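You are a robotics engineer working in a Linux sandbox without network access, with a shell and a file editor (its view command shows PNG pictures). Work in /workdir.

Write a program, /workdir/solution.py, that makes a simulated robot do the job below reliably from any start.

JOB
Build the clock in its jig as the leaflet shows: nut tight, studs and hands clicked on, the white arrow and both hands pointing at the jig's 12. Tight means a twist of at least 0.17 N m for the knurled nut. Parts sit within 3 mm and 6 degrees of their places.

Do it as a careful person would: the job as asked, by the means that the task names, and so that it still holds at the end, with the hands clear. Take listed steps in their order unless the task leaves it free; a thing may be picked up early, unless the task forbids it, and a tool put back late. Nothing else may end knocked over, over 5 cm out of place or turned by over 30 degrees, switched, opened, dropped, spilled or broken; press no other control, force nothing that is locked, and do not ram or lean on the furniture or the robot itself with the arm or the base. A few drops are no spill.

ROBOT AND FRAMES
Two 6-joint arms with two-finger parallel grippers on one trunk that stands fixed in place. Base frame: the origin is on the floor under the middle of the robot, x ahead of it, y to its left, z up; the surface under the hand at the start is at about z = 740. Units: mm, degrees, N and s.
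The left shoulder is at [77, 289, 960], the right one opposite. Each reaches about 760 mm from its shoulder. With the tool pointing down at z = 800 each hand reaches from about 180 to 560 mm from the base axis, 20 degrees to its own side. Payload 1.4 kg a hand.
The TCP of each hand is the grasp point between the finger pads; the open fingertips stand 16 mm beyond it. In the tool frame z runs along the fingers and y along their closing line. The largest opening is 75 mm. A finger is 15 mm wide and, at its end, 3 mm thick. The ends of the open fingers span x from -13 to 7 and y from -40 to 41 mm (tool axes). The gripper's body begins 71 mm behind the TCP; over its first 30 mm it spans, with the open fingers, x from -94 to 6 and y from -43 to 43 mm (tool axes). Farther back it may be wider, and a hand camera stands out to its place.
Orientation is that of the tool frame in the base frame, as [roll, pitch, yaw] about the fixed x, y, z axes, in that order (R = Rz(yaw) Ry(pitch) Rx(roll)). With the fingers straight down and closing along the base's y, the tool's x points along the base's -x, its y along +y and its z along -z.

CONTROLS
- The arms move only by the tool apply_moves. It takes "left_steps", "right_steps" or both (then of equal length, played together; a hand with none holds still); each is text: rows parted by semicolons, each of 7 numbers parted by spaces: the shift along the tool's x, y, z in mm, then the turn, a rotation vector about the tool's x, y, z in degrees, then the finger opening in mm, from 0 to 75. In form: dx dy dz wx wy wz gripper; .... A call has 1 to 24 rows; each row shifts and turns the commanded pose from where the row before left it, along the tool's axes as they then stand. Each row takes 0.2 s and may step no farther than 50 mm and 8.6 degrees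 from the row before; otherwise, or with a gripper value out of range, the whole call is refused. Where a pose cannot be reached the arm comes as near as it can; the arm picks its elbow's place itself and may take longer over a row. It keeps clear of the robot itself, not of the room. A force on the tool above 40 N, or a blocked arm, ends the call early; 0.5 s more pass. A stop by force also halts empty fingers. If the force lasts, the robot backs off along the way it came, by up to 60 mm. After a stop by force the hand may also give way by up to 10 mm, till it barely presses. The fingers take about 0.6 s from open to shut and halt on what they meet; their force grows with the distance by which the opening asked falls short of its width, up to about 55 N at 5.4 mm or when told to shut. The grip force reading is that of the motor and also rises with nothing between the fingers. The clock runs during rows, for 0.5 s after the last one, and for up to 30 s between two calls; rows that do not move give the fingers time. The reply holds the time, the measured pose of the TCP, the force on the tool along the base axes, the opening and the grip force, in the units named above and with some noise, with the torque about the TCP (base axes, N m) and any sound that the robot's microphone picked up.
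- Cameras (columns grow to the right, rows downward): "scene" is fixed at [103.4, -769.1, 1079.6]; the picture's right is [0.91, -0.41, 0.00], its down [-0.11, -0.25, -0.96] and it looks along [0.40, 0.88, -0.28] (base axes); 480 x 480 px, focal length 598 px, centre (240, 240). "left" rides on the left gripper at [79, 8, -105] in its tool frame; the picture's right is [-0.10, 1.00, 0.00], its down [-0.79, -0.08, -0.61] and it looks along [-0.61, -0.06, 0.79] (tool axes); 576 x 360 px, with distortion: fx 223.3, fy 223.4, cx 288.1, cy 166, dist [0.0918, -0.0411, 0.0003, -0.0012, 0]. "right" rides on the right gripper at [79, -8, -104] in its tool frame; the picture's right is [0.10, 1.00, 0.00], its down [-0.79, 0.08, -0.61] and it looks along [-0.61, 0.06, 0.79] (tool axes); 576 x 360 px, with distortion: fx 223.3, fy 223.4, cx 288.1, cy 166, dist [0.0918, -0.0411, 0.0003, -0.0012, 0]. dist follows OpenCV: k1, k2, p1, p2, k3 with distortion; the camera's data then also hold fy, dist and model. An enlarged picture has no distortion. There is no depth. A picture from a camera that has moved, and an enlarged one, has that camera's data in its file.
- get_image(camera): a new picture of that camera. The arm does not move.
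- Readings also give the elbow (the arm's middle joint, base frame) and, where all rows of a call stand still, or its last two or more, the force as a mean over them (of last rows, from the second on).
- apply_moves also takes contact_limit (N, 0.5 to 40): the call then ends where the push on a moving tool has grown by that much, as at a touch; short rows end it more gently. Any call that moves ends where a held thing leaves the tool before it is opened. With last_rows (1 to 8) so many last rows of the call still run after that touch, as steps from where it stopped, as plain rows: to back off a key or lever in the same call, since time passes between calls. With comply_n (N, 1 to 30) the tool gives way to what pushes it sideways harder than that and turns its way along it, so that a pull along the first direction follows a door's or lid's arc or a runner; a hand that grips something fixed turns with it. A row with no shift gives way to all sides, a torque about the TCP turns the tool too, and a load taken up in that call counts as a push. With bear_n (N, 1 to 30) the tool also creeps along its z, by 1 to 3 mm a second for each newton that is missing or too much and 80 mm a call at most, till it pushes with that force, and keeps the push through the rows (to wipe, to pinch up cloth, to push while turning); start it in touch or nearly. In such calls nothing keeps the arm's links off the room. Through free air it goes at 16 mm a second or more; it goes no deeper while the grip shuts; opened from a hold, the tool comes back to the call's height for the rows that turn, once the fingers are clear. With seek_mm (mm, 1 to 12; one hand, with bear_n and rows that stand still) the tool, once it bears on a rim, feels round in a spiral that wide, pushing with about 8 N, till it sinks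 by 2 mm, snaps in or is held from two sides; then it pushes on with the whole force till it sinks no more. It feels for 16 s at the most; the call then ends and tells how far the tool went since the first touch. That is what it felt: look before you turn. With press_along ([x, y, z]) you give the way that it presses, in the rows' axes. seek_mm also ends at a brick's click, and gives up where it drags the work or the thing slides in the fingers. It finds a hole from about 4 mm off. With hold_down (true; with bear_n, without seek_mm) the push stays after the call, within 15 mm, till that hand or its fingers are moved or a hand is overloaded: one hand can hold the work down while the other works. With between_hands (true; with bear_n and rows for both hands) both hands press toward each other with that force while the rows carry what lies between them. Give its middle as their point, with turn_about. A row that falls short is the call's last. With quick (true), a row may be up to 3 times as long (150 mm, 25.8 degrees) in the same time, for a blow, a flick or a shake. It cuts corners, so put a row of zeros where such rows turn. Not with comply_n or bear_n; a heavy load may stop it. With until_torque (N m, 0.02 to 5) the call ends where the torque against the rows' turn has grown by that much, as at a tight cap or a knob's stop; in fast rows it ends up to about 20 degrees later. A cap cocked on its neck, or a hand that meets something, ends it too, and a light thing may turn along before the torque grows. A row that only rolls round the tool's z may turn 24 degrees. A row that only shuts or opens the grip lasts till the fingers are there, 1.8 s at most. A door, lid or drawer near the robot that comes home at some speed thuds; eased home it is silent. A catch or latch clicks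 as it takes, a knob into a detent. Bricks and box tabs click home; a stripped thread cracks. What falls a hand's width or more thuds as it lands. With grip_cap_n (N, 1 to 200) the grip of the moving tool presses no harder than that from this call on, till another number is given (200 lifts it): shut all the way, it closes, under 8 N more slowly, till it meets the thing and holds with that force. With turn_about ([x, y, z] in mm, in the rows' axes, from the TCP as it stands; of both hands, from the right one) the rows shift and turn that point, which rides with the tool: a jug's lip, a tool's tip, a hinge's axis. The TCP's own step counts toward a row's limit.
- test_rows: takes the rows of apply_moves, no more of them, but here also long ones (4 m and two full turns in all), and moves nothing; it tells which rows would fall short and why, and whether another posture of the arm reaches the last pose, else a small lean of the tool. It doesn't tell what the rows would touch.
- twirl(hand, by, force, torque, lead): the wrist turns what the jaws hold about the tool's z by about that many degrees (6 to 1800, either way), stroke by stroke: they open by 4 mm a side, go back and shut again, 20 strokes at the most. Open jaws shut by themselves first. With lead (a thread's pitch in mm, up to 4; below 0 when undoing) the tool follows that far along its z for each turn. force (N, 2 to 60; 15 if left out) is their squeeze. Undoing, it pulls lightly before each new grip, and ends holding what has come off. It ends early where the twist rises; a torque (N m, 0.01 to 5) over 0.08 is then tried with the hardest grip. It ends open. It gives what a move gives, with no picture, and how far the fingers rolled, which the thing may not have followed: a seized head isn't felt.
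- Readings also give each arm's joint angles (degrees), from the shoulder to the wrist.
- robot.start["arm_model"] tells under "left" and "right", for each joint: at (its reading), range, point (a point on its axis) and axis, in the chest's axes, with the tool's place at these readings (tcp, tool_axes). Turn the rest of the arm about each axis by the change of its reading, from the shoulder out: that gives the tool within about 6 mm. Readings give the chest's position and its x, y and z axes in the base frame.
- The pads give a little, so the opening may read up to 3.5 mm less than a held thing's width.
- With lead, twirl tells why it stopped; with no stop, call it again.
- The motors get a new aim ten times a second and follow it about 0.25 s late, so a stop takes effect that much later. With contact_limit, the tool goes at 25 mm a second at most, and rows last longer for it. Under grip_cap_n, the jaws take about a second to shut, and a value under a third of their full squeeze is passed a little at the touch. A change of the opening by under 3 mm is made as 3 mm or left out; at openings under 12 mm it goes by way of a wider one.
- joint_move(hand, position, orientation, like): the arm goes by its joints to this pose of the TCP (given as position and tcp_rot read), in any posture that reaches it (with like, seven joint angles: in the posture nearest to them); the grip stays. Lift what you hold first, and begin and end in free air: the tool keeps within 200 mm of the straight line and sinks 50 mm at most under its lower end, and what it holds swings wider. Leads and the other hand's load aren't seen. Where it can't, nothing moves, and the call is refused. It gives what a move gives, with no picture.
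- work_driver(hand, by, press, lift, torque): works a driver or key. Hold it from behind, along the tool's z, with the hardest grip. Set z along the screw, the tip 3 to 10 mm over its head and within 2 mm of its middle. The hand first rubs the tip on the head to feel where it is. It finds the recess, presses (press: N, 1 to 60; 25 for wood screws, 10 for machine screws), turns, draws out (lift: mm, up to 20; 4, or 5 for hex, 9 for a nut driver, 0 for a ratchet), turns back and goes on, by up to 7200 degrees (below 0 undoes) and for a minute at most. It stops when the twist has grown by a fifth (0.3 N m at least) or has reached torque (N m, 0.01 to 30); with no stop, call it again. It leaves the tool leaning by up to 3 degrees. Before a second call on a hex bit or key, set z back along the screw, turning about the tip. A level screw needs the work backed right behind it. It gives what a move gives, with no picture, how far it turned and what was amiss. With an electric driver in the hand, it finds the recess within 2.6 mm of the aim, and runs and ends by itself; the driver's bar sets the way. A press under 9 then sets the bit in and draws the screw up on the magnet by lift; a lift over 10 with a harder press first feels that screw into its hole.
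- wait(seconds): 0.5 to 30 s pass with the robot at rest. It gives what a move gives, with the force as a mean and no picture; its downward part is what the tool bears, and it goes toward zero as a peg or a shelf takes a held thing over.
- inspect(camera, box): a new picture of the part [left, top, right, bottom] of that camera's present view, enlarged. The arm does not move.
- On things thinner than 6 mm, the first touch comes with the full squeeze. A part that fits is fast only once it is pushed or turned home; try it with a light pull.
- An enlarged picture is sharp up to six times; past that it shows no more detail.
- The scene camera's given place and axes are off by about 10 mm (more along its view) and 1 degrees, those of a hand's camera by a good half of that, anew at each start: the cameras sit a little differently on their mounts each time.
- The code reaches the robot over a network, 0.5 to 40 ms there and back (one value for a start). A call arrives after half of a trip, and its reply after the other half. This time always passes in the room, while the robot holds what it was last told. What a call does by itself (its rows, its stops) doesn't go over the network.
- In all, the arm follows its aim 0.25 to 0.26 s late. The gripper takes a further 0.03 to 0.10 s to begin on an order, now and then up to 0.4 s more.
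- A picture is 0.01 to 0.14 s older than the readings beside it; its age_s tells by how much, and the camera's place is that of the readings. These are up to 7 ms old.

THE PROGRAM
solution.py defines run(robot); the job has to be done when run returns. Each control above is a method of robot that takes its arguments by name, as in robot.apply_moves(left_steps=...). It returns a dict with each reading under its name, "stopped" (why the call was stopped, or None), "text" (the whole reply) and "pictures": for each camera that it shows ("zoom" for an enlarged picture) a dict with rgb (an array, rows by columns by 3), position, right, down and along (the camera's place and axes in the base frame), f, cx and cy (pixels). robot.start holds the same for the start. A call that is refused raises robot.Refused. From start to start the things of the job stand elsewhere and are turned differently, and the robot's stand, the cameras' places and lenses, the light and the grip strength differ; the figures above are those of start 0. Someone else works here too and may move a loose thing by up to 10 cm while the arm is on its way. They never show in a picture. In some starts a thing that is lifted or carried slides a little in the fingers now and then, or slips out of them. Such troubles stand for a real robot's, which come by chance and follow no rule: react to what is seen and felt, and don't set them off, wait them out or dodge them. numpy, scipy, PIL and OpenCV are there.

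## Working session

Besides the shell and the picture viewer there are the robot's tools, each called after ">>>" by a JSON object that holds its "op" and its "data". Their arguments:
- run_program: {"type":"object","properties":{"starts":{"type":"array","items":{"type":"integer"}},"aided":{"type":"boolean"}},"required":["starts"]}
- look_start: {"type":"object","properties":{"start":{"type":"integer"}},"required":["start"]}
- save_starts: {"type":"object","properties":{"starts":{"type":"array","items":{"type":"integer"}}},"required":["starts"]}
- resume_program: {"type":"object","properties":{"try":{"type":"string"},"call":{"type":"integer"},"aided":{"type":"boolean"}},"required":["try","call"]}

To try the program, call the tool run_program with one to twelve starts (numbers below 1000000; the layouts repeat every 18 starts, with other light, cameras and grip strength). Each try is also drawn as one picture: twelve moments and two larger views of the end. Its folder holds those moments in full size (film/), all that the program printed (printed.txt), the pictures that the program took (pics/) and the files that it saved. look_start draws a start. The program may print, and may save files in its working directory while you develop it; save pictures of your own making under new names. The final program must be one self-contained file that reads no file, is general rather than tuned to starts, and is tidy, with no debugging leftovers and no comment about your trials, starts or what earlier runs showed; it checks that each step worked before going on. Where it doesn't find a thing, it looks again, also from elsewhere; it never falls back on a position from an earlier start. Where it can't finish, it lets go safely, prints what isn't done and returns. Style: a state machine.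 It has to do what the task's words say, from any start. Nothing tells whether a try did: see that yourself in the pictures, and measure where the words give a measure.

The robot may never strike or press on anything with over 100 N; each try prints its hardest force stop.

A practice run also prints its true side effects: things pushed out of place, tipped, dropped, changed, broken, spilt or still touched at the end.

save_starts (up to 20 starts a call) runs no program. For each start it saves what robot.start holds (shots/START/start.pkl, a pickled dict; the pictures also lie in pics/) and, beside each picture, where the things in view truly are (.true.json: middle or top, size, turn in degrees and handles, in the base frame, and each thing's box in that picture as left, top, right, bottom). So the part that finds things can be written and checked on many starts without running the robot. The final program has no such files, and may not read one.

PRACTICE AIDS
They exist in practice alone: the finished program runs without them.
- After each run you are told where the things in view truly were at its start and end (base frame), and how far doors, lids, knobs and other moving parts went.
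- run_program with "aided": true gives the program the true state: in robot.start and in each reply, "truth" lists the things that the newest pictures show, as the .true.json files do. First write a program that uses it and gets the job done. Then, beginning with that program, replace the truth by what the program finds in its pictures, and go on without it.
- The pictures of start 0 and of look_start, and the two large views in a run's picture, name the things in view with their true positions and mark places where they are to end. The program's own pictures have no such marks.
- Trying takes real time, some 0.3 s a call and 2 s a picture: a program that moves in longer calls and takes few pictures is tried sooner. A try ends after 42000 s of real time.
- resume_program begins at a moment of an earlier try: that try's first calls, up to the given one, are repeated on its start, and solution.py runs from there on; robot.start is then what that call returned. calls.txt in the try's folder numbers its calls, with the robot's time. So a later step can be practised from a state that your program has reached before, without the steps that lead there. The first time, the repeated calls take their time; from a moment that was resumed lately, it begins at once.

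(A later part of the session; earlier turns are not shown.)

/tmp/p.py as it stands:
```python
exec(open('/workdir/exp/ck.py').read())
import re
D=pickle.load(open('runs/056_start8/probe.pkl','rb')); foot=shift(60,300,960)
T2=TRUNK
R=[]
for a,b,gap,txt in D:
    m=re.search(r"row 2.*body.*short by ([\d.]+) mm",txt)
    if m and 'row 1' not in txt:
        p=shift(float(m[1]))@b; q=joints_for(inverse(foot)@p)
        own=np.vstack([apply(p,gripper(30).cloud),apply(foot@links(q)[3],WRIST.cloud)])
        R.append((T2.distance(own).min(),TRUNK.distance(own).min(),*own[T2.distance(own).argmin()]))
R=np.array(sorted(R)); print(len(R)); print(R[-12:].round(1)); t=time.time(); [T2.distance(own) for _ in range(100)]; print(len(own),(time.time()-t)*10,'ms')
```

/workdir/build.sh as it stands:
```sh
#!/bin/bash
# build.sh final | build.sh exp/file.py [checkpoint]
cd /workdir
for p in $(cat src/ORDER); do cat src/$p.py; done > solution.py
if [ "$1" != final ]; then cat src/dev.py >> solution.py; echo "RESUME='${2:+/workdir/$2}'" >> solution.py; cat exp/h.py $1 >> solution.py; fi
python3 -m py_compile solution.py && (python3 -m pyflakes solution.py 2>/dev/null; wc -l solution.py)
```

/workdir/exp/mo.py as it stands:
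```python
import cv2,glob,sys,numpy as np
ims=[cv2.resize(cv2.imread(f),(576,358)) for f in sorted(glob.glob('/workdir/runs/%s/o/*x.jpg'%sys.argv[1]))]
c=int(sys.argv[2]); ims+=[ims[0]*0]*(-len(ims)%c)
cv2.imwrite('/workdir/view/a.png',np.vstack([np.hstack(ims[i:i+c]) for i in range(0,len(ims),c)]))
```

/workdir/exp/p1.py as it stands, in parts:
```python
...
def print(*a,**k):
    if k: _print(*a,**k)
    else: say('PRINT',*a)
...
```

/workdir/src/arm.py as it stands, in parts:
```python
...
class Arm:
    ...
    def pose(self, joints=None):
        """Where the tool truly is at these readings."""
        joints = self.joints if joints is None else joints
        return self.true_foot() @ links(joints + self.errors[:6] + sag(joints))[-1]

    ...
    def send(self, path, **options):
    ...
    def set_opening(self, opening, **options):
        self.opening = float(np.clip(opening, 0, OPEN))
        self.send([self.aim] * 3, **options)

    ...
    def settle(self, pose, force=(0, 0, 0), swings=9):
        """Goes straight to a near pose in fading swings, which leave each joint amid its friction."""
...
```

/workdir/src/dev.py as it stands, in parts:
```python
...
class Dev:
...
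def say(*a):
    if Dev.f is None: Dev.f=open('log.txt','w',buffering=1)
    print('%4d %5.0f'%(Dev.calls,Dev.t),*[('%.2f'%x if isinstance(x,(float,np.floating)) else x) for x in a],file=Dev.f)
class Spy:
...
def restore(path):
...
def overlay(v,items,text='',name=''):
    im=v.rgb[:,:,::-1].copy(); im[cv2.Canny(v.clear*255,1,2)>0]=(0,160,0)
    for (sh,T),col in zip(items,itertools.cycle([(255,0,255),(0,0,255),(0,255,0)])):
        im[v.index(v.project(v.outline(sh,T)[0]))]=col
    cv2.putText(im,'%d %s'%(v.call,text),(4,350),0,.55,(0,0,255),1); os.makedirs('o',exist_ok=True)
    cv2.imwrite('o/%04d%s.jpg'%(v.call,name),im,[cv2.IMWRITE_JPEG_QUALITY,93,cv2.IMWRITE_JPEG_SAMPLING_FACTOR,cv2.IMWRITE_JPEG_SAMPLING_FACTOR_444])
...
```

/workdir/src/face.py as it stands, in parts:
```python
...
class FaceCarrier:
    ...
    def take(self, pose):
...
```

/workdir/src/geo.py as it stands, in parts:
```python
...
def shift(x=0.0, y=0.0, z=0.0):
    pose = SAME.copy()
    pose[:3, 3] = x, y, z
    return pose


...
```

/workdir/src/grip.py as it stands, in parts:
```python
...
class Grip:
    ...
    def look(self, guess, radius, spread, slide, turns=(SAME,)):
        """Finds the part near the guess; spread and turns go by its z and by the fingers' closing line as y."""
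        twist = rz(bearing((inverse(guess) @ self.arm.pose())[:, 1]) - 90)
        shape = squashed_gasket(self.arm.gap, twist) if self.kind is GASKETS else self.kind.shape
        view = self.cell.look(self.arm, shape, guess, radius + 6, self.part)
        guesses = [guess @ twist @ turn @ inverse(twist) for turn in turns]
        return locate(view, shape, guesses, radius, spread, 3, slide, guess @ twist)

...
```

View /workdir/view/a.png

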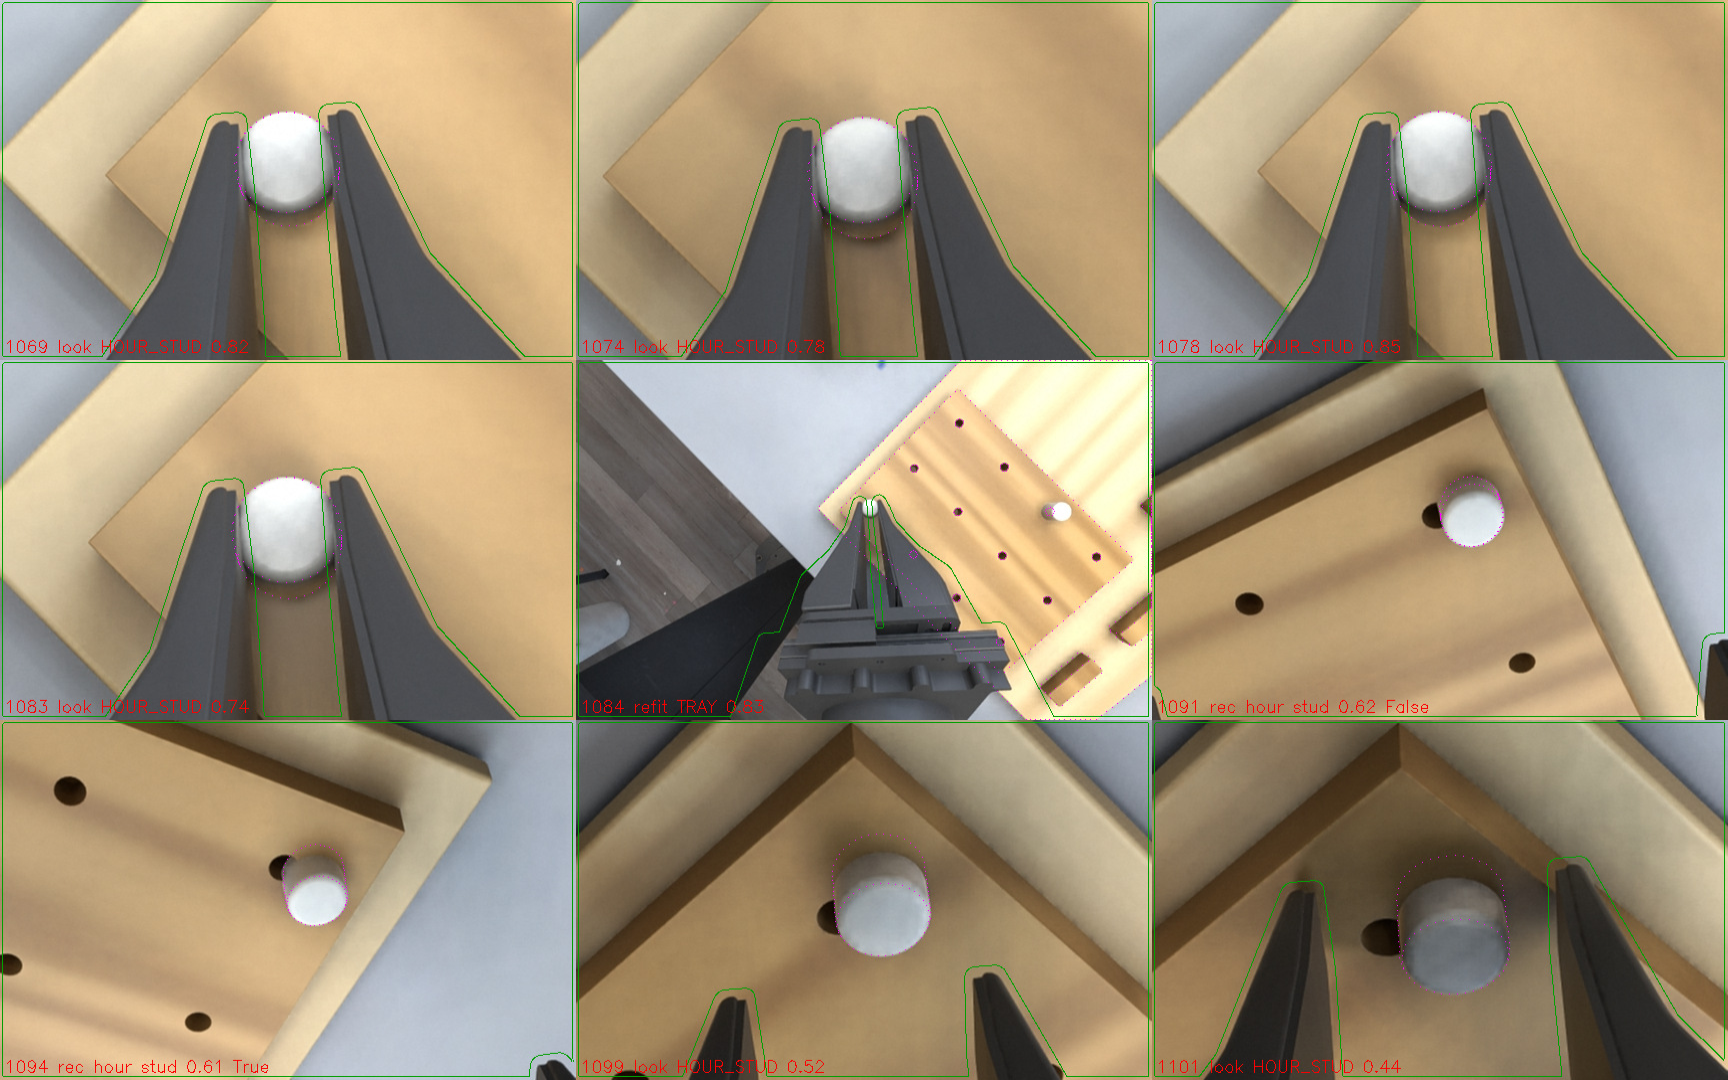

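```bash
cd /workdir && cat > exp/r1.py <<'E'
import glob,re,sys
for f in sorted(glob.glob('/workdir/runs/0[67]*_start*/log.txt')):
    L=[re.sub(r' +',' ',l.strip()) for l in open(f)]
    for i,l in enumerate(L):
        if ' LEG ' in l and l.endswith('tray') and l.split('>')[1].strip().endswith('tray'):
            j=next((k for k in range(i+1,len(L)) if ' plan ' in L[k] or 'checkpoint' in L[k]),len(L)-1)
            seg=L[i:j]
            seen=[s for s in seg if 'SEEN' in s]; look=[s for s in seg if 'see look' in s]; op=[s for s in seg if 'opening' in s]
            st=sum('stir' in s for s in seg)
            nxt=next((L[k] for k in range(j,len(L)) if 'recognise' in L[k]),'')
            print(f.split('/')[-2][:12],l.split()[0],l.split('LEG')[1].split()[0][0],l.split('>')[1].strip()[:-5].split('] ')[-1],'| lean',look[-1].split()[-1] if look else '', '|',seen[-1].split('SEEN')[1] if seen else '','st',st,'|',op[-1].split('F')[1].split('gap')[0] if op else '','|',' '.join(nxt.split()[5:7]),nxt.split()[-1] if nxt else '')
E
python3 exp/r1.py | cut -c1-150
```

```text
062_start13 1042 h h100 t-40 | lean 9.8 |  st 0 |  [-1.37 -1.68 4.79]  | True 0.72/0.61/1.00 l0.0
062_start9 1435 h h120 t-35 | lean 11.4 |  st 0 |  [-1.92 -1.16 2.87]  | True 0.73/0.64/1.00 l0.0
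062_start9 1538 h h120 t-35 | lean 10.2 |  st 0 |  [-1.43 -0.69 1.92]  | True 0.75/0.66/1.00 l0.0
063_start1 1393 h h-114 t-35 | lean 11.5 |  st 0 |  [-1.74 1.05 2.48]  | True 0.79/0.69/1.00 l0.0
063_start1 1491 h h-113 t-35 | lean 10.6 |  st 0 |  [-1.27 1.09 2.13]  | True 0.73/0.64/1.00 l0.0
063_start2 897 h h31 t10 | lean 0.1 |  st 0 |  [-0.2 -0.33 -0.04]  | False 0.17/0.07/0.47 l90.0
063_start2 1210 h h91 t-35 | lean 10.3 |  st 0 |  [-1.35 -1.34 2.47]  | True 0.85/0.78/1.00 l0.0
064_start36 1288 h h70 t-30 | lean 9.0 |  st 0 |  [-1.15 -0.46 2.06]  | True 0.70/0.56/1.00 l0.0
064_start36 1388 h h70 t-30 | lean 9.2 |  st 0 |  [-0.77 -1.1 1.48]  | True 0.73/0.56/1.00 l0.0
064_start39 874 q h-139 t-10 | lean 0.7 |  st 0 |  [-0.18 0.08 -0.01]  | True 0.69/0.60/1.00 l0.0
064_start39 1026 h h41 t-35 | lean 9.9 |  st 0 |  [-1.65 1.37 3.74]  | True 0.68/0.56/1.00 l0.0
064_start39 1098 h h100 t-40 | lean 9.5 |  st 0 |  [-1.76 -1.25 3.2 ]  | True 0.69/0.55/1.00 l0.0
064_start39 1165 h h-160 t-35 | lean 10.0 |  st 0 |  [-1.65 2.22 2.02]  | True 0.69/0.58/1.00 l0.0
064_start39 1260 h h81 t-35 | lean 10.4 |  st 0 |  [-0.85 -1.25 2.73]  | True 0.72/0.62/1.00 l0.0
064_start39 1355 h h-159 t-35 | lean 9.6 |  st 0 |  [-1.19 1.73 4.36]  | True 0.69/0.52/1.00 l0.0
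064_start44 1088 h h-11 t-35 | lean 10.3 |  st 0 |  [-1.23 -2.08 3.93]  | True 0.66/0.51/1.00 l0.0
064_start52 916 q h100 t-35 | lean 90.1 |  st 0 |  [-0.38 -0.57 -0.07]  | False 0.01/0.06/0.18 l90.0
065_start40 1136 h h20 t-35 | lean 9.8 |  st 0 |  [-1.3 1.29 2.36]  | True 0.65/0.45/1.00 l0.0
065_start40 1227 h h59 t-35 | lean 8.6 |  st 0 |  [-1.34 -0.9 3.38]  | True 0.74/0.63/1.00 l0.0
065_start40 1298 h h110 t-40 | lean 12.3 |  st 0 |  [ 0.16 -0.45 2.09]  | True 0.71/0.59/1.00 l0.0
065_start41 1040 q h90 t-35 | lean 11.5 |  st 0 |  [ 0.14 -0.34 1.81]  | True 0.73/0.64/1.00 l0.0
065_start41 1154 h h40 t10 | lean 0.6 |  st 0 |  [1.02 0.49 0.18]  | True 0.70/0.63/1.00 l0.0
065_start41 1248 h h110 t-35 | lean 12.1 |  st 0 |  [-0.95 -0.74 3.42]  | True 0.68/0.54/1.00 l0.0
065_start41 1379 h h90 t-35 | lean 8.9 |  st 0 |  [-1.19 -1.22 2.07]  | True 0.66/0.53/0.93 l0.0
065_start41 1448 h h-130 t-35 | lean 11.1 |  st 0 |  [-2.08 0.83 3.51]  | True 0.62/0.49/1.00 l0.0
065_start41 1519 h h-130 t-35 | lean 11.9 |  st 0 |  [-2.57 1.61 1.77]  | True 0.62/0.47/1.00 l0.0
065_start41 1642 h h-60 t-40 | lean 10.1 |  st 0 |  [1.18 0.37 1.95]  | True 0.78/0.69/1.00 l0.0
065_start42 1012 h h-129 t-30 | lean 11.2 |  st 0 |  [-1.36 1.08 2.25]  | True 0.74/0.60/1.00 l0.0
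065_start42 1122 h h-129 t-30 | lean 10.6 |  st 0 |  [-0.94 0.64 2.6 ]  | True 0.73/0.63/1.00 l0.0
065_start42 1190 h h-129 t-35 | lean 8.5 |  st 0 |  [-0.87 0.87 1.99]  | True 0.74/0.61/1.00 l0.0
065_start43 844 q h-130 t-35 | lean 12.5 |  st 0 |  [-1.11 1.13 2.56]  | True 0.76/0.73/1.00 l0.0
065_start43 1087 h h100 t-35 | lean 8.9 |  st 0 |  [-2.26 -1.32 5.6 ]  | True 0.76/0.64/1.00 l0.0
065_start43 1156 h h-130 t-35 | lean 10.8 |  st 0 |  [-1.68 1.3 4.66]  | True 0.74/0.63/1.00 l0.0
065_start43 1227 h h120 t-40 | lean 10.4 |  st 0 |  [-2.95 -1.77 1.65]  | True 0.75/0.63/1.00 l0.0
065_start43 1303 h h90 t-35 | lean 9.9 |  st 0 |  [-1.66 -1.4 5.31]  | True 0.74/0.61/0.99 l0.0
065_start45 1085 h h129 t-40 | lean 11.4 |  st 0 |  [-1.79 -1.87 5.33]  | True 0.71/0.58/1.00 l0.0
065_start45 1158 h h119 t-35 | lean 11.5 |  st 0 |  [-1.24 -0.91 2.27]  | True 0.75/0.66/1.00 l0.0
065_start45 1320 h h109 t-35 | lean 8.5 |  st 0 |  [-1.44 -0.46 2.39]  | True 0.75/0.67/1.00 l0.0
065_start46 1167 h h120 t-40 | lean 12.0 |  st 0 |  [-2.24 -2.39 3.07]  | True 0.72/0.60/1.00 l0.0
065_start46 1299 h h90 t-35 | lean 8.3 |  st 0 |  [-2.05 -2.35 7.14]  | True 0.73/0.67/0.99 l0.0
065_start46 1422 h h-130 t-35 | lean 10.9 |  st 0 |  [-1.67 1.84 3.94]  | True 0.67/0.54/1.00 l0.0
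065_start47 1907 h h12 t-30 | lean 11.0 |  st 0 |  [-1.28 1.27 1.65]  | True 0.67/0.53/1.00 l0.0
065_start47 2003 h h83 t-40 | lean 9.7 |  st 0 |  [-1.49 -1.5 4.09]  | True 0.73/0.63/1.00 l0.0
065_start48 855 q h-131 t-35 | lean 9.7 |  st 0 |  [-1.43 1.05 2.3 ]  | True 0.71/0.65/1.00 l0.1
065_start48 1219 h h-131 t-35 | lean 10.6 |  st 0 |  [-1.34 1.47 1.37]  | True 0.67/0.54/1.00 l0.0
065_start48 1407 h h79 t-35 | lean 8.6 |  st 0 |  [-0.98 -1.05 2.12]  | True 0.72/0.59/1.00 l0.0
065_start49 1205 h h100 t-40 | lean 8.5 |  st 0 |  [-1.14 -1.13 3.78]  | True 0.68/0.48/1.00 l0.0
065_start51 1050 h h-92 t-35 | lean 9.0 |  st 0 |  [-1.54 0.72 2.39]  | True 0.74/0.66/1.00 l0.0
065_start51 1232 h h108 t-35 | lean 10.1 |  st 0 |  [-1.61 -1.74 2.36]  | True 0.75/0.66/1.00 l0.0
065_start52 1111 h h110 t-40 | lean 18.2 |  st 0 |  [-0.85 -1.69 2.47]  | True 0.75/0.66/1.00 l0.0
065_start52 1256 h h100 t-35 | lean 13.0 |  st 0 |  [-0.82 0.02 2.2 ]  | True 0.67/0.60/1.00 l90.0
065_start52 1480 h h100 t-35 | lean 13.5 |  st 0 |  [-1.45 -0.37 2.99]  | True 0.62/0.43/1.00 l90.0
065_start52 1618 h h90 t-35 | lean 13.4 |  st 0 |  [-1.29 -0.36 2.33]  | True 0.65/0.49/1.00 l90.0
065_start52 1751 h h-40 t-35 | lean 10.0 |  st 0 |  [-1.21 -0.66 2.17]  | True 0.73/0.66/1.00 l0.0
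065_start53 767 q h90 t-35 | lean 10.5 |  st 0 |  [-1.99 -0.99 2.65]  | True 0.69/0.63/1.00 l0.0
065_start53 1009 h h120 t-40 | lean 10.4 |  st 0 |  [-2.49 -1.78 2.81]  | True 0.71/0.58/1.00 l0.0
065_start53 1082 h h-130 t-35 | lean 11.0 |  st 0 |  [-1.67 0.98 2.41]  | True 0.72/0.61/1.00 l0.0
065_start53 1178 h h90 t-35 | lean 10.5 |  st 0 |  [-1.79 -1.76 2.81]  | True 0.70/0.56/0.99 l0.0
068_start55 843 h h-114 t-35 | lean 9.9 |  st 0 |  [-1.9 1.13 2.5 ]  | True 0.74/0.67/1.00 l0.0
068_start55 934 h h76 t-35 | lean 13.4 |  st 0 |  [-0.68 -0.23 2.04]  | True 0.77/0.71/1.00 l0.0
068_start55 1035 h h-114 t-35 | lean 10.5 |  st 0 |  [-1.47 1.07 2.51]  | True 0.70/0.54/1.00 l0.0
068_start56 847 q h91 t-35 | lean 10.0 |  st 0 |  [-2.68 -0.42 5.56]  | True 0.77/0.70/1.00 l0.0
068_start56 992 h h30 t10 | lean 0.0 |  st 0 |  [-0.14 -0.02 0.09]  | True 0.70/0.54/0.96 l0.0
068_start56 1140 h h90 t-35 | lean 9.8 |  st 0 |  [-1.45 -1.21 3.03]  | True 0.69/0.61/0.91 l0.0
068_start56 1407 h h-140 t-35 | lean 10.2 |  st 0 |  [-2.52 2.17 4.93]  | True 0.67/0.54/1.00 l0.0
068_start57 1038 h h-159 t-35 | lean 9.7 |  st 0 |  [-2.5 3.12 1.72]  | True 0.69/0.61/1.00 l0.0
068_start57 1108 h h91 t-40 | lean 9.8 |  st 0 |  [-1.76 -1.34 4.01]  | True 0.63/0.43/0.99 l0.0
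068_start57 1221 h h-159 t-35 | lean 10.3 |  st 0 |  [-0.59 1.02 3.14]  | True 0.71/0.59/1.00 l0.0
068_start58 1119 h h20 t-35 | lean 10.3 |  st 0 |  [-1. 1.02 2.31]  | True 0.67/0.49/1.00 l0.0
068_start58 1189 h h109 t-40 | lean 9.6 |  st 0 |  [-1.64 -1.26 2.95]  | True 0.74/0.64/1.00 l0.0
068_start58 1265 h h60 t-35 | lean 10.2 |  st 0 |  [-2.16 -0.48 4.75]  | True 0.65/0.43/1.00 l0.0
068_start59 913 q h-140 t-35 | lean 8.0 |  st 0 |  [-0.47 0.53 2.41]  | True 0.72/0.63/1.00 l0.0
068_start59 1047 h h40 t10 | lean 0.8 |  st 0 |  [-0.12 -0.04 -0.06]  | True 0.67/0.47/1.00 l0.0
068_start59 1110 h h-40 t-30 | lean 9.6 |  st 0 |  [ 0.02 -0.09 2.46]  | True 0.70/0.58/1.00 l0.0
068_start59 1190 h h100 t-35 | lean 10.0 |  st 0 |  [-1.61 -1.94 4.91]  | True 0.73/0.66/0.99 l0.0
068_start59 1280 h h-130 t-35 | lean 10.1 |  st 0 |  [-1.95 2.07 2.63]  | True 0.63/0.46/1.00 l0.0
068_start59 1353 h h-60 t-40 | lean 9.7 |  st 0 |  [ 0.42 -0.29 3.06]  | True 0.69/0.60/0.93 l0.0
068_start59 1425 h h90 t-35 | lean 9.9 |  st 0 |  [-0.35 -0.4 1.51]  | True 0.62/0.42/0.94 l0.0
068_start60 1152 h h-129 t-30 | lean 10.8 |  st 0 |  [-1.22 0.88 2.12]  | True 0.71/0.57/1.00 l0.0
068_start60 1216 h h-129 t-35 | lean 10.2 |  st 0 |  [-1.13 1.04 2.68]  | True 0.75/0.69/1.00 l0.0
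068_start60 1311 h h-129 t-30 | lean 10.9 |  st 0 |  [-0.71 0.29 1.74]  | True 0.71/0.57/1.00 l0.0
068_start61 800 q h-130 t-35 | lean 12.0 |  st 0 |  [-1.23 0.98 2.4 ]  | True 0.74/0.68/1.00 l0.0
068_start61 1004 h h100 t-35 | lean 8.6 |  st 0 |  [-2.68 -2.31 7.35]  | True 0.70/0.53/1.00 l0.0
068_start61 1086 h h90 t-35 | lean 9.0 |  st 0 |  [-1.64 -1.84 4.17]  | True 0.66/0.51/1.00 l0.0
068_start61 1159 h h-130 t-35 | lean 11.1 |  st 0 |  [-1.49 1.28 3.98]  | True 0.63/0.41/1.00 l0.0
068_start61 1278 h h120 t-40 | lean 10.8 |  st 0 |  [-1.42 -1.04 1.84]  | True 0.68/0.51/1.00 l0.0
068_start62 786 q h99 t-35 | lean 9.3 |  st 0 |  [-0.81 -0.79 2.59]  | True 0.77/0.72/1.00 l0.0
068_start62 1153 h h-111 t-35 | lean 10.1 |  st 0 |  [-2.22 1.52 6.23]  | True 0.69/0.49/1.00 l0.0
068_start63 743 q h-120 t-35 | lean 11.5 |  st 0 |  [-2.14 1.28 2.05]  | True 0.78/0.72/1.00 l0.0
068_start63 1114 h h130 t-40 | lean 10.2 |  st 0 |  [-0.94 -0.82 2.47]  | True 0.69/0.56/1.00 l0.0
068_start63 1278 h h120 t-35 | lean 11.0 |  st 0 |  [-0.74 -0.82 1.87]  | True 0.74/0.63/1.00 l0.0
068_start63 1372 h h109 t-35 | lean 11.3 |  st 0 |  [-1.28 -1.82 2.24]  | True 0.72/0.64/1.00 l0.0
068_start64 1207 h h100 t-35 | lean 8.5 |  st 0 |  [-0.63 -0.44 1.9 ]  | True 0.71/0.59/1.00 l0.0
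068_start64 1360 h h100 t-35 | lean 10.3 |  st 0 |  [-1.24 -1.72 2.01]  | True 0.72/0.61/1.00 l0.0
068_start64 1433 h h90 t-35 | lean 8.9 |  st 0 |  [-1.71 -0.89 2.97]  | True 0.67/0.51/1.00 l0.0
068_start64 1527 h h90 t-35 | lean 8.6 |  st 0 |  [-1.62 -1.8 3.5 ]  | True 0.71/0.61/0.98 l0.0
068_start64 1661 h h-130 t-30 | lean 11.1 |  st 0 |  [-0.67 0.59 1.77]  | True 0.68/0.58/1.00 l0.0
068_start65 1532 h h42 t-35 | lean 8.9 |  st 0 |  [-1.69 -1.1 2.95]  | True 0.68/0.53/1.00 l0.0
070_start66 1061 q h89 t-35 | lean 11.6 |  st 0 |  [-1.06 -1.45 1.89]  | True 0.70/0.66/1.00 l0.0
070_start66 1274 h h-131 t-35 | lean 9.5 |  st 0 |  [-2.15 1.77 1.98]  | True 0.65/0.51/1.00 l0.0
070_start66 1637 h h-131 t-35 | lean 9.7 |  st 0 |  [-1.16 0.83 2.69]  | True 0.64/0.45/1.00 l0.0
070_start67 1092 h h100 t-40 | lean 10.0 |  st 0 |  [-0.4 -0.93 2.47]  | True 0.70/0.57/1.00 l0.0
070_start68 1075 h h-102 t-35 | lean 9.9 |  st 0 |  [-2.12 1.25 5.31]  | True 0.66/0.53/1.00 l0.0
070_start68 1142 h h128 t-40 | lean 9.6 |  st 0 |  [-1.36 -1.41 1.86]  | True 0.68/0.50/1.00 l0.0
070_start69 1200 h h-82 t-30 | lean 9.2 |  st 0 |  [-1.35 0.79 2.39]  | True 0.70/0.59/1.00 l0.0
070_start70 1153 h h-160 t-30 | lean 11.5 |  st 0 |  [-1.34 1.72 1.7 ]  | True 0.67/0.49/1.00 l0.0
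070_start70 1227 h h80 t-35 | lean 11.0 |  st 0 |  [-0.7 -0.21 2.09]  | True 0.75/0.57/1.00 l0.0
070_start71 892 q h90 t-35 | lean 10.6 |  st 0 |  [-2.07 -0.51 2.49]  | True 0.72/0.64/1.00 l0.0
070_start71 1125 h h100 t-35 | lean 11.1 |  st 0 |  [-1.83 -1.96 3.75]  | True 0.74/0.62/1.00 l0.0
070_start71 1199 h h-130 t-35 | lean 10.6 |  st 0 |  [-1.04 0.93 2.96]  | True 0.71/0.60/1.00 l0.0
070_start71 1270 h h120 t-40 | lean 10.3 |  st 0 |  [-2.02 -1.17 1.97]  | True 0.72/0.62/1.00 l0.0
070_start71 1371 h h-130 t-35 | lean 10.2 |  st 0 |  [-1.76 1.09 3.55]  | True 0.70/0.54/1.00 l0.0
070_start72 847 q h30 t-35 | lean 12.2 |  st 0 |  [-1.13 1.57 1.72]  | True 0.70/0.63/1.00 l0.0
070_start72 1108 h h-141 t-35 | lean 9.8 |  st 0 |  [-2.05 1.38 2.98]  | True 0.66/0.45/1.00 l0.0
070_start72 1251 h h80 t-30 | lean 9.4 |  st 0 |  [-0.88 -0.16 2.4 ]  | True 0.74/0.65/1.00 l0.0
070_start73 943 h h-114 t-35 | lean 10.3 |  st 0 |  [-0.68 0.49 2.42]  | True 0.64/0.45/1.00 l0.0
070_start74 909 q h91 t-35 | lean 10.0 |  st 0 |  [-3. -1.18 6.61]  | True 0.74/0.63/1.00 l0.0
070_start74 1042 h h31 t10 | lean 0.7 |  st 0 |  [ 1.08 0.32 -0.05]  | True 0.76/0.69/1.00 l0.0
070_start74 1269 h h-140 t-35 | lean 11.0 |  st 0 |  [-2.76 2.12 1.29]  | True 0.75/0.65/1.00 l0.0
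070_start74 1365 h h-50 t-35 | lean 10.6 |  st 0 |  [-1.23 -1.03 2.7 ]  | True 0.67/0.48/0.94 l0.0
070_start74 1517 h h101 t-35 | lean 91.0 |  st 0 |  [ 0.76 -0.02 0.06]  | True 0.73/0.66/1.00 l91.0
070_start74 1528 h h101 t-35 | lean 91.0 |  st 0 |  [0.13 0.12 0.19]  | True 0.71/0.61/1.00 l91.0
070_start74 1555 h h101 t-35 | lean 90.9 |  st 0 |  [-0.01 0.14 0.25]  | False 0.27/0.09/1.00 l90.0
070_start74 1590 h h-139 t-35 | lean 90.0 |  st 0 |  [ 0.38 -0.28 -0.11]  | True 0.64/0.50/0.96 l90.0
070_start74 1601 h h-139 t-35 | lean 90.0 |  st 0 |  [ 0.48 -0.01 0.32]  |  
070_start75 1020 h h-160 t-35 | lean 10.7 |  st 0 |  [-1.85 2.43 2.19]  | True 0.75/0.68/1.00 l0.0
070_start75 1120 h h80 t-35 | lean 10.9 |  st 0 |  [-1.17 -1.53 3.52]  | True 0.75/0.67/1.00 l0.0
070_start75 1197 h h90 t-40 | lean 12.2 |  st 0 |  [-1.77 -1.26 2.87]  | True 0.70/0.63/1.00 l0.0
070_start75 1297 h h-160 t-35 | lean 10.5 |  st 0 |  [-2.22 1.82 6.29]  | True 0.76/0.66/1.00 l0.0
070_start76 908 h h60 t-35 | lean 8.8 |  st 0 |  [-1.24 -0.94 2.24]  | True 0.66/0.49/1.00 l0.0
070_start76 1100 h h20 t-35 | lean 9.6 |  st 0 |  [-1.39 1.66 2.09]  | True 0.75/0.59/1.00 l0.0
070_start76 1237 h h110 t-40 | lean 11.9 |  st 0 |  [-1.71 -1.21 2.9 ]  | True 0.67/0.47/1.00 l0.0
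070_start77 1023 h h40 t10 | lean 0.1 |  st 0 |  [-1.32 -0.36 -0.08]  | True 0.69/0.63/1.00 l0.0
070_start77 1172 h h110 t-35 | lean 8.7 |  st 0 |  [-1.58 -1.25 3.39]  | True 0.73/0.61/1.00 l0.0
070_start77 1250 h h120 t-40 | lean 12.9 |  st 0 |  [-1.05 -0.9 1.76]  | True 0.72/0.62/1.00 l0.0
070_start77 1322 h h90 t-35 | lean 8.6 |  st 0 |  [-1.32 -2.03 1.65]  | True 0.66/0.53/0.93 l0.0
070_start77 1418 h h90 t-35 | lean 8.8 |  st 0 |  [-1.15 -1.12 2.72]  | True 0.67/0.58/0.94 l0.0
070_start77 1516 h h90 t-35 | lean 9.0 |  st 0 |  [-1.23 -1.43 2.95]  | True 0.68/0.53/0.93 l0.0
072_start78 1248 h h-129 t-35 | lean 9.5 |  st 0 |  [-0.73 1.13 3.86]  | True 0.69/0.54/1.00 l0.0
072_start78 1482 h h-129 t-30 | lean 9.3 |  st 0 |  [-1.4 1.13 1.95]  | True 0.67/0.50/1.00 l0.0
072_start79 922 q h-130 t-35 | lean 11.9 |  st 0 |  [-1.27 0.67 3.56]  | True 0.85/0.80/1.00 l0.0
072_start79 1144 h h100 t-35 | lean 10.3 |  st 0 |  [-1.42 -0.95 4.99]  | True 0.79/0.74/1.00 l0.0
072_start79 1218 h h100 t-35 | lean 8.7 |  st 0 |  [-0.88 -0.78 2.62]  | True 0.75/0.66/1.00 l0.0
072_start79 1291 h h-130 t-35 | lean 9.7 |  st 0 |  [-0.24 0.67 3.2 ]  | True 0.75/0.67/1.00 l0.0
072_start79 1363 h h120 t-40 | lean 10.1 |  st 0 |  [-1.72 -1.13 1.88]  | True 0.77/0.67/1.00 l0.0
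072_start80 1015 h h-111 t-35 | lean 10.7 |  st 0 |  [-1.67 1.38 2.69]  | True 0.70/0.64/1.00 l0.0
072_start80 1201 h h-11 t-35 | lean 10.6 |  st 0 |  [-1.7 -0.99 2.58]  | True 0.70/0.60/1.00 l0.0
072_start81 989 h h119 t-35 | lean 10.6 |  st 0 |  [-1.43 -0.72 1.55]  | True 0.67/0.50/1.00 l0.0
072_start81 1158 h h120 t-35 | lean 10.7 |  st 0 |  [-1.99 -0.55 2.18]  | True 0.66/0.44/1.00 l0.0
072_start81 1262 h h110 t-35 | lean 10.8 |  st 0 |  [-1.5 -1.43 2.06]  | True 0.64/0.45/1.00 l0.0
072_start82 1053 h h100 t-35 | lean 10.5 |  st 0 |  [-1.4 -1.03 2.77]  | True 0.72/0.61/1.00 l0.0
072_start82 1371 h h-130 t-35 | lean 10.4 |  st 0 |  [-1.34 1.35 2.77]  | True 0.68/0.59/1.00 l0.0
072_start82 1490 h h80 t-30 | lean 90.1 |  st 0 |  [-0.63 -0.19 -0.18]  | True 0.59/0.48/1.00 l90.0
072_start82 1506 h h-130 t-35 | lean 10.5 |  st 0 |  [-0.71 0.87 2.07]  | True 0.68/0.53/1.00 l0.0
072_start83 1008 q h22 t-35 | lean 9.0 |  st 0 |  [-1.1 0.5 1.99]  | True 0.72/0.65/1.00 l0.0
072_start84 794 q h-131 t-35 | lean 12.9 |  st 0 |  [-1.81 1.51 2.52]  | True 0.78/0.71/1.00 l0.0
072_start84 1089 h h89 t-35 | lean 13.0 |  st 0 |  [-1.58 -1.25 3.3 ]  | True 0.74/0.64/1.00 l0.0
072_start84 1313 h h-131 t-35 | lean 10.3 |  st 0 |  [-1.13 1.12 4.12]  | True 0.74/0.65/1.00 l0.0
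072_start84 1413 h h79 t-35 | lean 8.3 |  st 0 |  [-1.46 -0.82 1.86]  | True 0.75/0.66/1.00 l0.0
072_start85 1121 h h10 t-35 | lean 10.1 |  st 0 |  [-1.41 1.58 2.07]  | True 0.64/0.51/1.00 l0.0
072_start85 1281 h h100 t-40 | lean 9.7 |  st 0 |  [-0.74 -1.09 3.29]  | True 0.65/0.53/1.00 l0.0
072_start86 758 q h118 t-35 | lean 11.4 |  st 0 |  [-0.71 -1.16 1.68]  | True 0.78/0.73/1.00 l0.0
072_start86 1281 h h-112 t-35 | lean 9.8 |  st 0 |  [-1.61 0.6 5.29]  | True 0.68/0.51/1.00 l0.0
072_start86 1376 h h-102 t-35 | lean 10.0 |  st 0 |  [-1.55 0.2 3.89]  | True 0.67/0.49/1.00 l0.0
072_start86 1448 h h128 t-40 | lean 9.9 |  st 0 |  [-1.34 -1.17 1.99]  | True 0.73/0.62/1.00 l0.0
072_start87 1231 h h-82 t-30 | lean 10.1 |  st 0 |  [-1.21 0.43 1.5 ]  | True 0.66/0.47/1.00 l0.0
072_start88 1132 h h90 t-35 | lean 12.8 |  st 0 |  [-0.88 -1.26 2.9 ]  | True 0.65/0.49/1.00 l0.0
072_start88 1209 h h80 t-35 | lean 10.4 |  st 0 |  [-1.56 -0.79 2.99]  | True 0.78/0.70/1.00 l0.0
072_start89 1069 q h-40 t-35 | lean 8.8 |  st 0 |  [-1.67 -1.07 2.08]  | True 0.76/0.67/1.00 l0.0
072_start89 1321 h h101 t-35 | lean 10.6 |  st 0 |  [-0.81 -0.99 2.14]  | True 0.75/0.64/1.00 l0.0
072_start89 1395 h h-130 t-35 | lean 10.3 |  st 0 |  [-0.91 0.76 2.52]  | True 0.66/0.48/1.00 l0.0
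072_start89 1467 h h120 t-40 | lean 10.4 |  st 0 |  [-1.18 -0.64 2.06]  | True 0.76/0.69/1.00 l0.0
072_start89 1575 h h90 t-35 | lean 8.8 |  st 0 |  [-1.27 -1.18 2.26]  | True 0.70/0.56/0.97 l0.0
073_start101 994 h h22 t-35 | lean 10.6 |  st 0 |  [-0.87 0.89 2.89]  | True 0.70/0.61/1.00 l90.0
073_start101 1335 h h42 t-35 | lean 10.6 |  st 0 |  [-1.38 -2.02 3.71]  | True 0.75/0.65/1.00 l0.0
073_start101 1435 h h32 t-40 | lean 10.0 |  st 0 |  [-1.28 1.51 4.58]  | True 0.69/0.50/1.00 l0.0
073_start101 1557 h h82 t-40 | lean 10.2 |  st 0 |  [-2.05 -1.34 4.65]  | True 0.76/0.66/1.00 l0.0
073_start90 1085 q h90 t-35 | lean 11.3 |  st 0 |  [-1.36 -1.77 2.05]  | True 0.72/0.62/1.00 l0.0
073_start90 1351 h h30 t-35 | lean 10.1 |  st 0 |  [-0.66 0.47 3.42]  | True 0.68/0.51/1.00 l0.0
073_start90 1448 h h80 t-35 | lean 12.1 |  st 0 |  [-2.01 -2.22 3.74]  | True 0.70/0.57/0.97 l0.0
073_start90 1529 h h70 t-30 | lean 8.4 |  st 0 |  [-1.8 -0.2 2.97]  | True 0.74/0.65/1.00 l0.0
073_start90 1635 h h80 t-35 | lean 10.5 |  st 0 |  [-2.09 -2.37 3. ]  | True 0.69/0.53/0.97 l0.0
073_start91 1062 h h-114 t-35 | lean 9.8 |  st 0 |  [-0.57 0.43 2.83]  | True 0.71/0.56/1.00 l0.0
073_start91 1235 h h-114 t-35 | lean 9.5 |  st 0 |  [-0.85 0.64 2.62]  | True 0.63/0.54/1.00 l90.0
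073_start91 1280 h h47 t-30 | lean 8.9 |  st 0 |  [-0.17 -0.67 2.34]  | True 0.73/0.60/1.00 l0.0
073_start92 893 q h91 t-35 | lean 10.6 |  st 0 |  [-1.3 -0.49 2.61]  | True 0.72/0.64/1.00 l0.0
073_start92 1041 h h30 t10 | lean 0.5 |  st 0 |  [-0.05 0.06 0.22]  | True 0.65/0.46/0.99 l0.0
073_start92 1200 h h90 t-35 | lean 10.5 |  st 0 |  [-1.61 -1.82 2.68]  | True 0.64/0.44/0.91 l0.0
073_start92 1296 h h-140 t-35 | lean 10.2 |  st 0 |  [-0.87 0.36 3.27]  | True 0.70/0.62/1.00 l0.0
073_start92 1446 h h-140 t-30 | lean 9.4 |  st 0 |  [-1.61 -0.4 3.28]  | True 0.64/0.46/1.00 l0.0
073_start93 1186 h h80 t-35 | lean 9.9 |  st 0 |  [-1.08 -1.44 3.6 ]  | True 0.75/0.68/1.00 l0.0
073_start93 1256 h h-159 t-35 | lean 11.6 |  st 0 |  [-1.53 2. 1.71]  | True 0.75/0.68/1.00 l0.0
073_start93 1354 h h-159 t-35 | lean 12.4 |  st 0 |  [-1.75 1.97 4.98]  | True 0.76/0.71/1.00 l0.0
073_start93 1424 h h91 t-40 | lean 11.2 |  st 0 |  [-1.9 -1.79 4.74]  | True 0.72/0.66/1.00 l0.0
073_start94 895 h h60 t-35 | lean 9.0 |  st 0 |  [-1.18 -0.53 3.2 ]  | True 0.71/0.60/1.00 l0.0
073_start94 1002 h h30 t-40 | lean 9.7 |  st 0 |  [-1.55 1.43 2.94]  | True 0.68/0.57/1.00 l0.0
073_start94 1105 h h19 t-35 | lean 10.2 |  st 0 |  [-1.38 1.34 2.72]  | True 0.67/0.46/1.00 l0.0
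073_start94 1277 h h109 t-40 | lean 8.1 |  st 0 |  [-1.11 -1.35 2.78]  | True 0.66/0.52/1.00 l0.0
073_start95 1031 q h90 t-35 | lean 11.8 |  st 0 |  [-1.19 -1.29 2.73]  | True 0.70/0.60/1.00 l0.0
073_start95 1137 h h40 t10 | lean 0.2 |  st 0 |  [-0.83 -0.13 0.24]  | True 0.74/0.65/1.00 l1.7
073_start95 1346 h h-60 t-40 | lean 9.6 |  st 0 |  [1.41 0.28 3.5 ]  | True 0.71/0.57/0.93 l0.0
073_start95 1435 h h90 t-35 | lean 11.1 |  st 0 |  [-0.96 -1.6 1.24]  | True 0.75/0.66/0.94 l0.0
073_start95 1532 h h90 t-35 | lean 11.0 |  st 0 |  [-1.79 -1.64 2.54]  | True 0.68/0.50/0.94 l0.0
073_start95 1604 h h90 t-35 | lean 10.6 |  st 0 |  [-1.74 -1.18 4.32]  | True 0.71/0.53/0.94 l0.0
073_start95 1739 h h-130 t-35 | lean 13.0 |  st 0 |  [-2.49 -0.14 1.8 ]  | False 0.71/0.69/1.00 l90.0
073_start95 1964 h h49 t-40 | lean 12.3 |  st 0 |  [-1.14 -0.15 1.87]  | False 0.71/0.66/1.00 l90.0
073_start95 2167 h h-151 t-40 | lean 10.7 |  st 0 |  [-1.91 0.24 1.25]  | True 0.67/0.58/1.00 l0.0
073_start96 959 h h-129 t-30 | lean 9.1 |  st 0 |  [-0.87 1. 1.93]  | True 0.65/0.51/1.00 l0.0
073_start96 1026 h h-129 t-35 | lean 10.8 |  st 0 |  [-1.54 1.39 2.85]  | True 0.72/0.61/1.00 l0.0
073_start96 1133 h h81 t-35 | lean 8.3 |  st 0 |  [-1.44 -0.51 3.18]  | True 0.74/0.65/1.00 l0.0
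073_start97 793 q h-130 t-35 | lean 11.6 |  st 0 |  [-1.51 1.38 3.23]  | True 0.73/0.64/1.00 l0.0
073_start97 981 h h100 t-35 | lean 10.2 |  st 0 |  [-1.27 -1.49 4.76]  | True 0.75/0.63/1.00 l0.0
073_start97 1053 h h-130 t-35 | lean 9.9 |  st 0 |  [-0.39 0.92 3.78]  | False 0.62/0.35/1.00 l25.0
073_start97 1325 h h86 t-35 | lean 10.4 |  st 0 |  [-1.53 -1.02 1.81]  | True 0.67/0.45/1.00 l0.0
073_start97 1412 h h86 t-35 | lean 10.3 |  st 0 |  [-1.77 -1.22 4.35]  | True 0.65/0.34/1.00 l0.0
073_start98 1063 h h-111 t-35 | lean 10.1 |  st 0 |  [-1.66 1.71 3.74]  | True 0.72/0.61/1.00 l0.0
```

```bash
cd /workdir && cat > exp/x1.py <<'E'
exec(open('/workdir/exp/p1.py').read().split("def run(robot):")[0])
def snap(arm,p,tag):
    v=arm.look(p,60,masked=False); overlay(v,[],tag,'x')
def run(robot):
    spy=Spy(robot); job=Dev.job=restore('/workdir/runs/073_start97/ck_1050.pkl'); Dev.calls=2000
    cell=job.cell; arm=cell.left; arm.take(robot.start); arm.opening=0; arm.aim=arm.joints
    p=np.array([364.9,-16.7,762.])
    arm.set_opening(26); snap(arm,p,'opened')
    spy.wait(seconds=2); snap(arm,p,'waited')
    try:
        base=arm.pose()
        for i in range(1,8):
            arm.settle(base@shift(0,2*i,0),swings=5); st(arm,'push'); snap(arm,p,'push %d'%(2*i))
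    except Trouble as e:
        say(str(e)); snap(arm,p,'stop')
    say('END')
E
./build.sh exp/x1.py
```

```text
2467 solution.py
```

>>> {"op": "resume_program", "data": {"try": "073_start97", "call": 1085}}

```text
start 97: the program ran to its end; ended at 1821 s after 11 calls; force stops 1, the hardest at 128 N; side effects: none; picture: runs/077_start97/film.png
truly, at the start (base frame, mm): clock jig middle [568.0, 190.0, 764.0], turned -90.0 degrees; clock movement middle [621.0, -38.0, 777.0], turned 65.0 degrees; rubber gasket middle [453.0, -210.0, 759.0], turned -90.0 degrees; poured clock face middle [545.0, 525.0, 782.0], turned -59.0 degrees; brass washer middle [388.0, -210.0, 758.0], turned -90.0 degrees; knurled nut middle [603.0, -110.0, 754.0], turned -90.0 degrees; quarter stud middle [350.0, 29.0, 748.0], turned -1.0 degrees; hour stud middle [415.0, -66.0, 759.0], turned -90.0 degrees; hour stud middle [459.0, -110.0, 759.0], turned -90.0 degrees; quarter stud middle [371.0, -154.0, 759.0], turned -90.0 degrees; hour stud middle [482.0, 61.0, 746.0], turned -86.0 degrees; hour stud middle [324.0, -65.0, 746.0], turned -111.0 degrees; quarter stud middle [415.0, -110.0, 759.0], turned -90.0 degrees; hour stud middle [459.0, -154.0, 759.0], turned -90.0 degrees; hour stud middle [365.0, 69.0, 746.0], turned 138.0 degrees; quarter stud middle [459.0, -66.0, 759.0], turned -90.0 degrees
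truly, at the end (base frame, mm): clock jig middle [568.0, 190.0, 764.0], turned -90.0 degrees; poured clock face middle [558.0, 190.0, 785.0], turned -89.0 degrees; knurled nut middle [558.0, 190.0, 795.0], turned -59.0 degrees; quarter stud middle [642.0, 192.0, 790.0], turned -55.0 degrees; hour stud middle [485.0, 231.0, 790.0], turned -52.0 degrees; hour stud middle [459.0, -111.0, 759.0], turned -90.0 degrees; quarter stud middle [560.0, 106.0, 790.0], turned -59.0 degrees; hour stud middle [482.0, 61.0, 746.0], turned -86.0 degrees; hour stud middle [486.0, 147.0, 790.0], turned 131.0 degrees; quarter stud middle [557.0, 274.0, 790.0], turned -40.0 degrees; hour stud middle [599.0, 264.0, 790.0], turned -64.0 degrees; hour stud middle [372.0, -13.0, 757.0], turned -88.0 degrees; quarter stud middle [474.0, 189.0, 790.0], turned -59.0 degrees; hour stud middle [329.0, -104.0, 746.0], turned -130.0 degrees; hour stud middle [517.0, 117.0, 790.0], turned -59.0 degrees; hour hand middle [539.0, -163.0, 761.0], turned -93.0 degrees
```

```bash
cd /workdir; cat runs/077_start97/log.txt | cut -c1-260; python3 exp/mo.py 077_start97 3
```

```text
2001  1812    opening 26 l [360.  -22.9 781.2] F [-0.73  1.88  0.03] gap 26.2
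2005  1817    push l [363.  -25.9 782.3] F [ 0.5 -0.8 -0.5] gap 26.2
2007  1818    push l [364.  -25.9 781.5] F [-2.   4.5  0.8] gap 26.2
2009  1820    >> apply_moves stopped in row 6 (left hand): the force on the tool passed its limit at 128 N (the readings are from after the stop); the commanded pose is now the measured one
2010  1821 the left arm was stopped: stopped in row 6 (left hand): the force on the tool passed its limit at 128 N (the readings are from after the stop); the commanded pose is now the measured one
2011  1821 END
```

View /workdir/view/a.png

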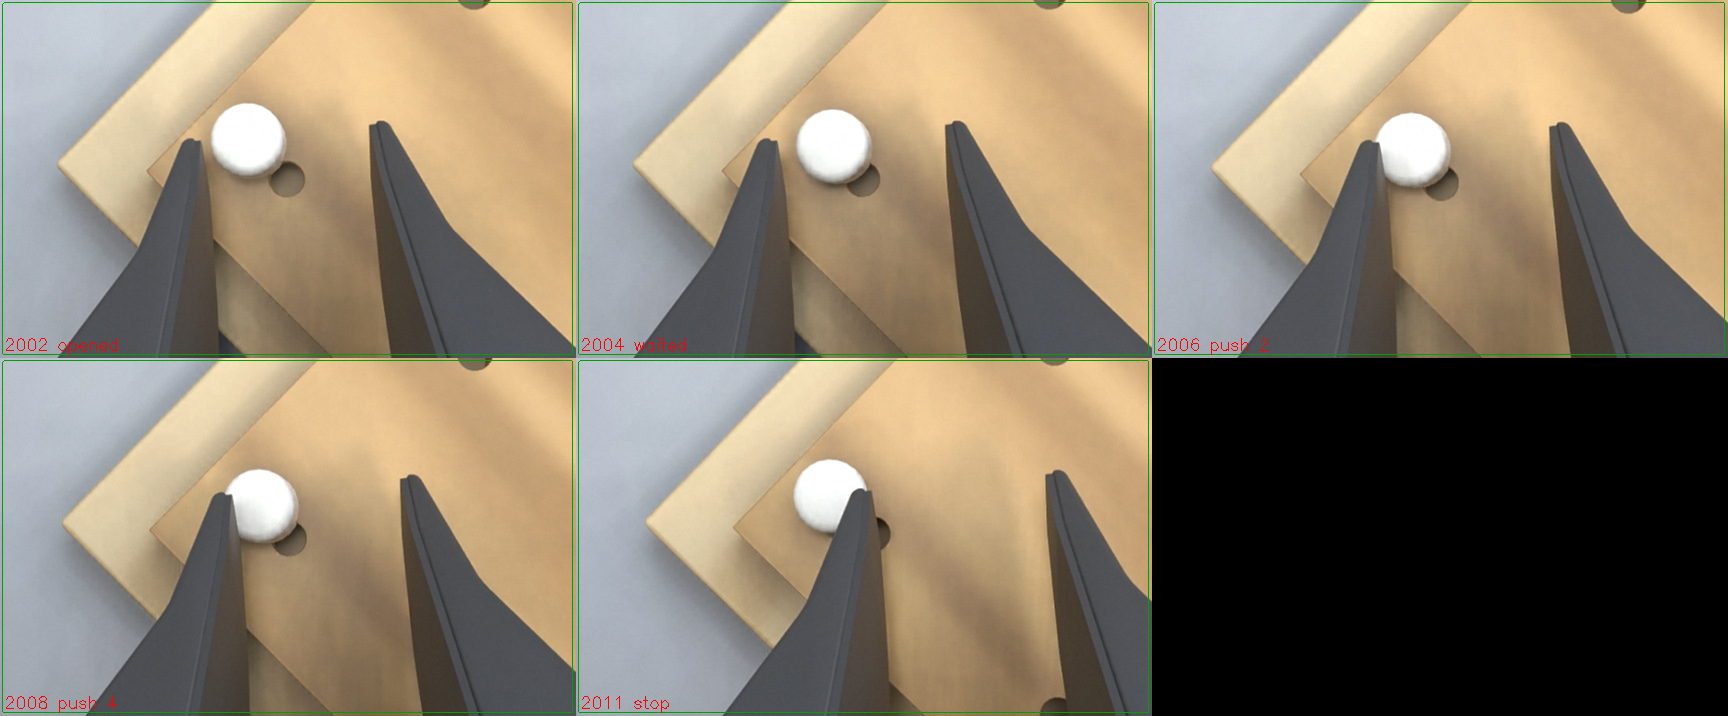

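```bash
cd /workdir && cat > exp/x1.py <<'E'
exec(open('/workdir/exp/p1.py').read().split("def run(robot):")[0])
def snap(arm,p,tag):
    v=arm.look(p,60,masked=False); overlay(v,[],tag,'x')
def run(robot):
    spy=Spy(robot); job=Dev.job=restore('/workdir/runs/073_start97/ck_1050.pkl'); Dev.calls=2000
    cell=job.cell; arm=cell.left; arm.take(robot.start); arm.opening=0; arm.aim=arm.joints
    p=np.array([364.9,-16.7,762.])
    snap(arm,p,'held')
    spy.wait(seconds=2.3); snap(arm,p,'waited')
    arm.opening=26
    for i in range(4):
        arm.send([arm.aim]); snap(arm,p,'open %d'%i)
    say('END')
E
./build.sh exp/x1.py
```

```text
2464 solution.py
```

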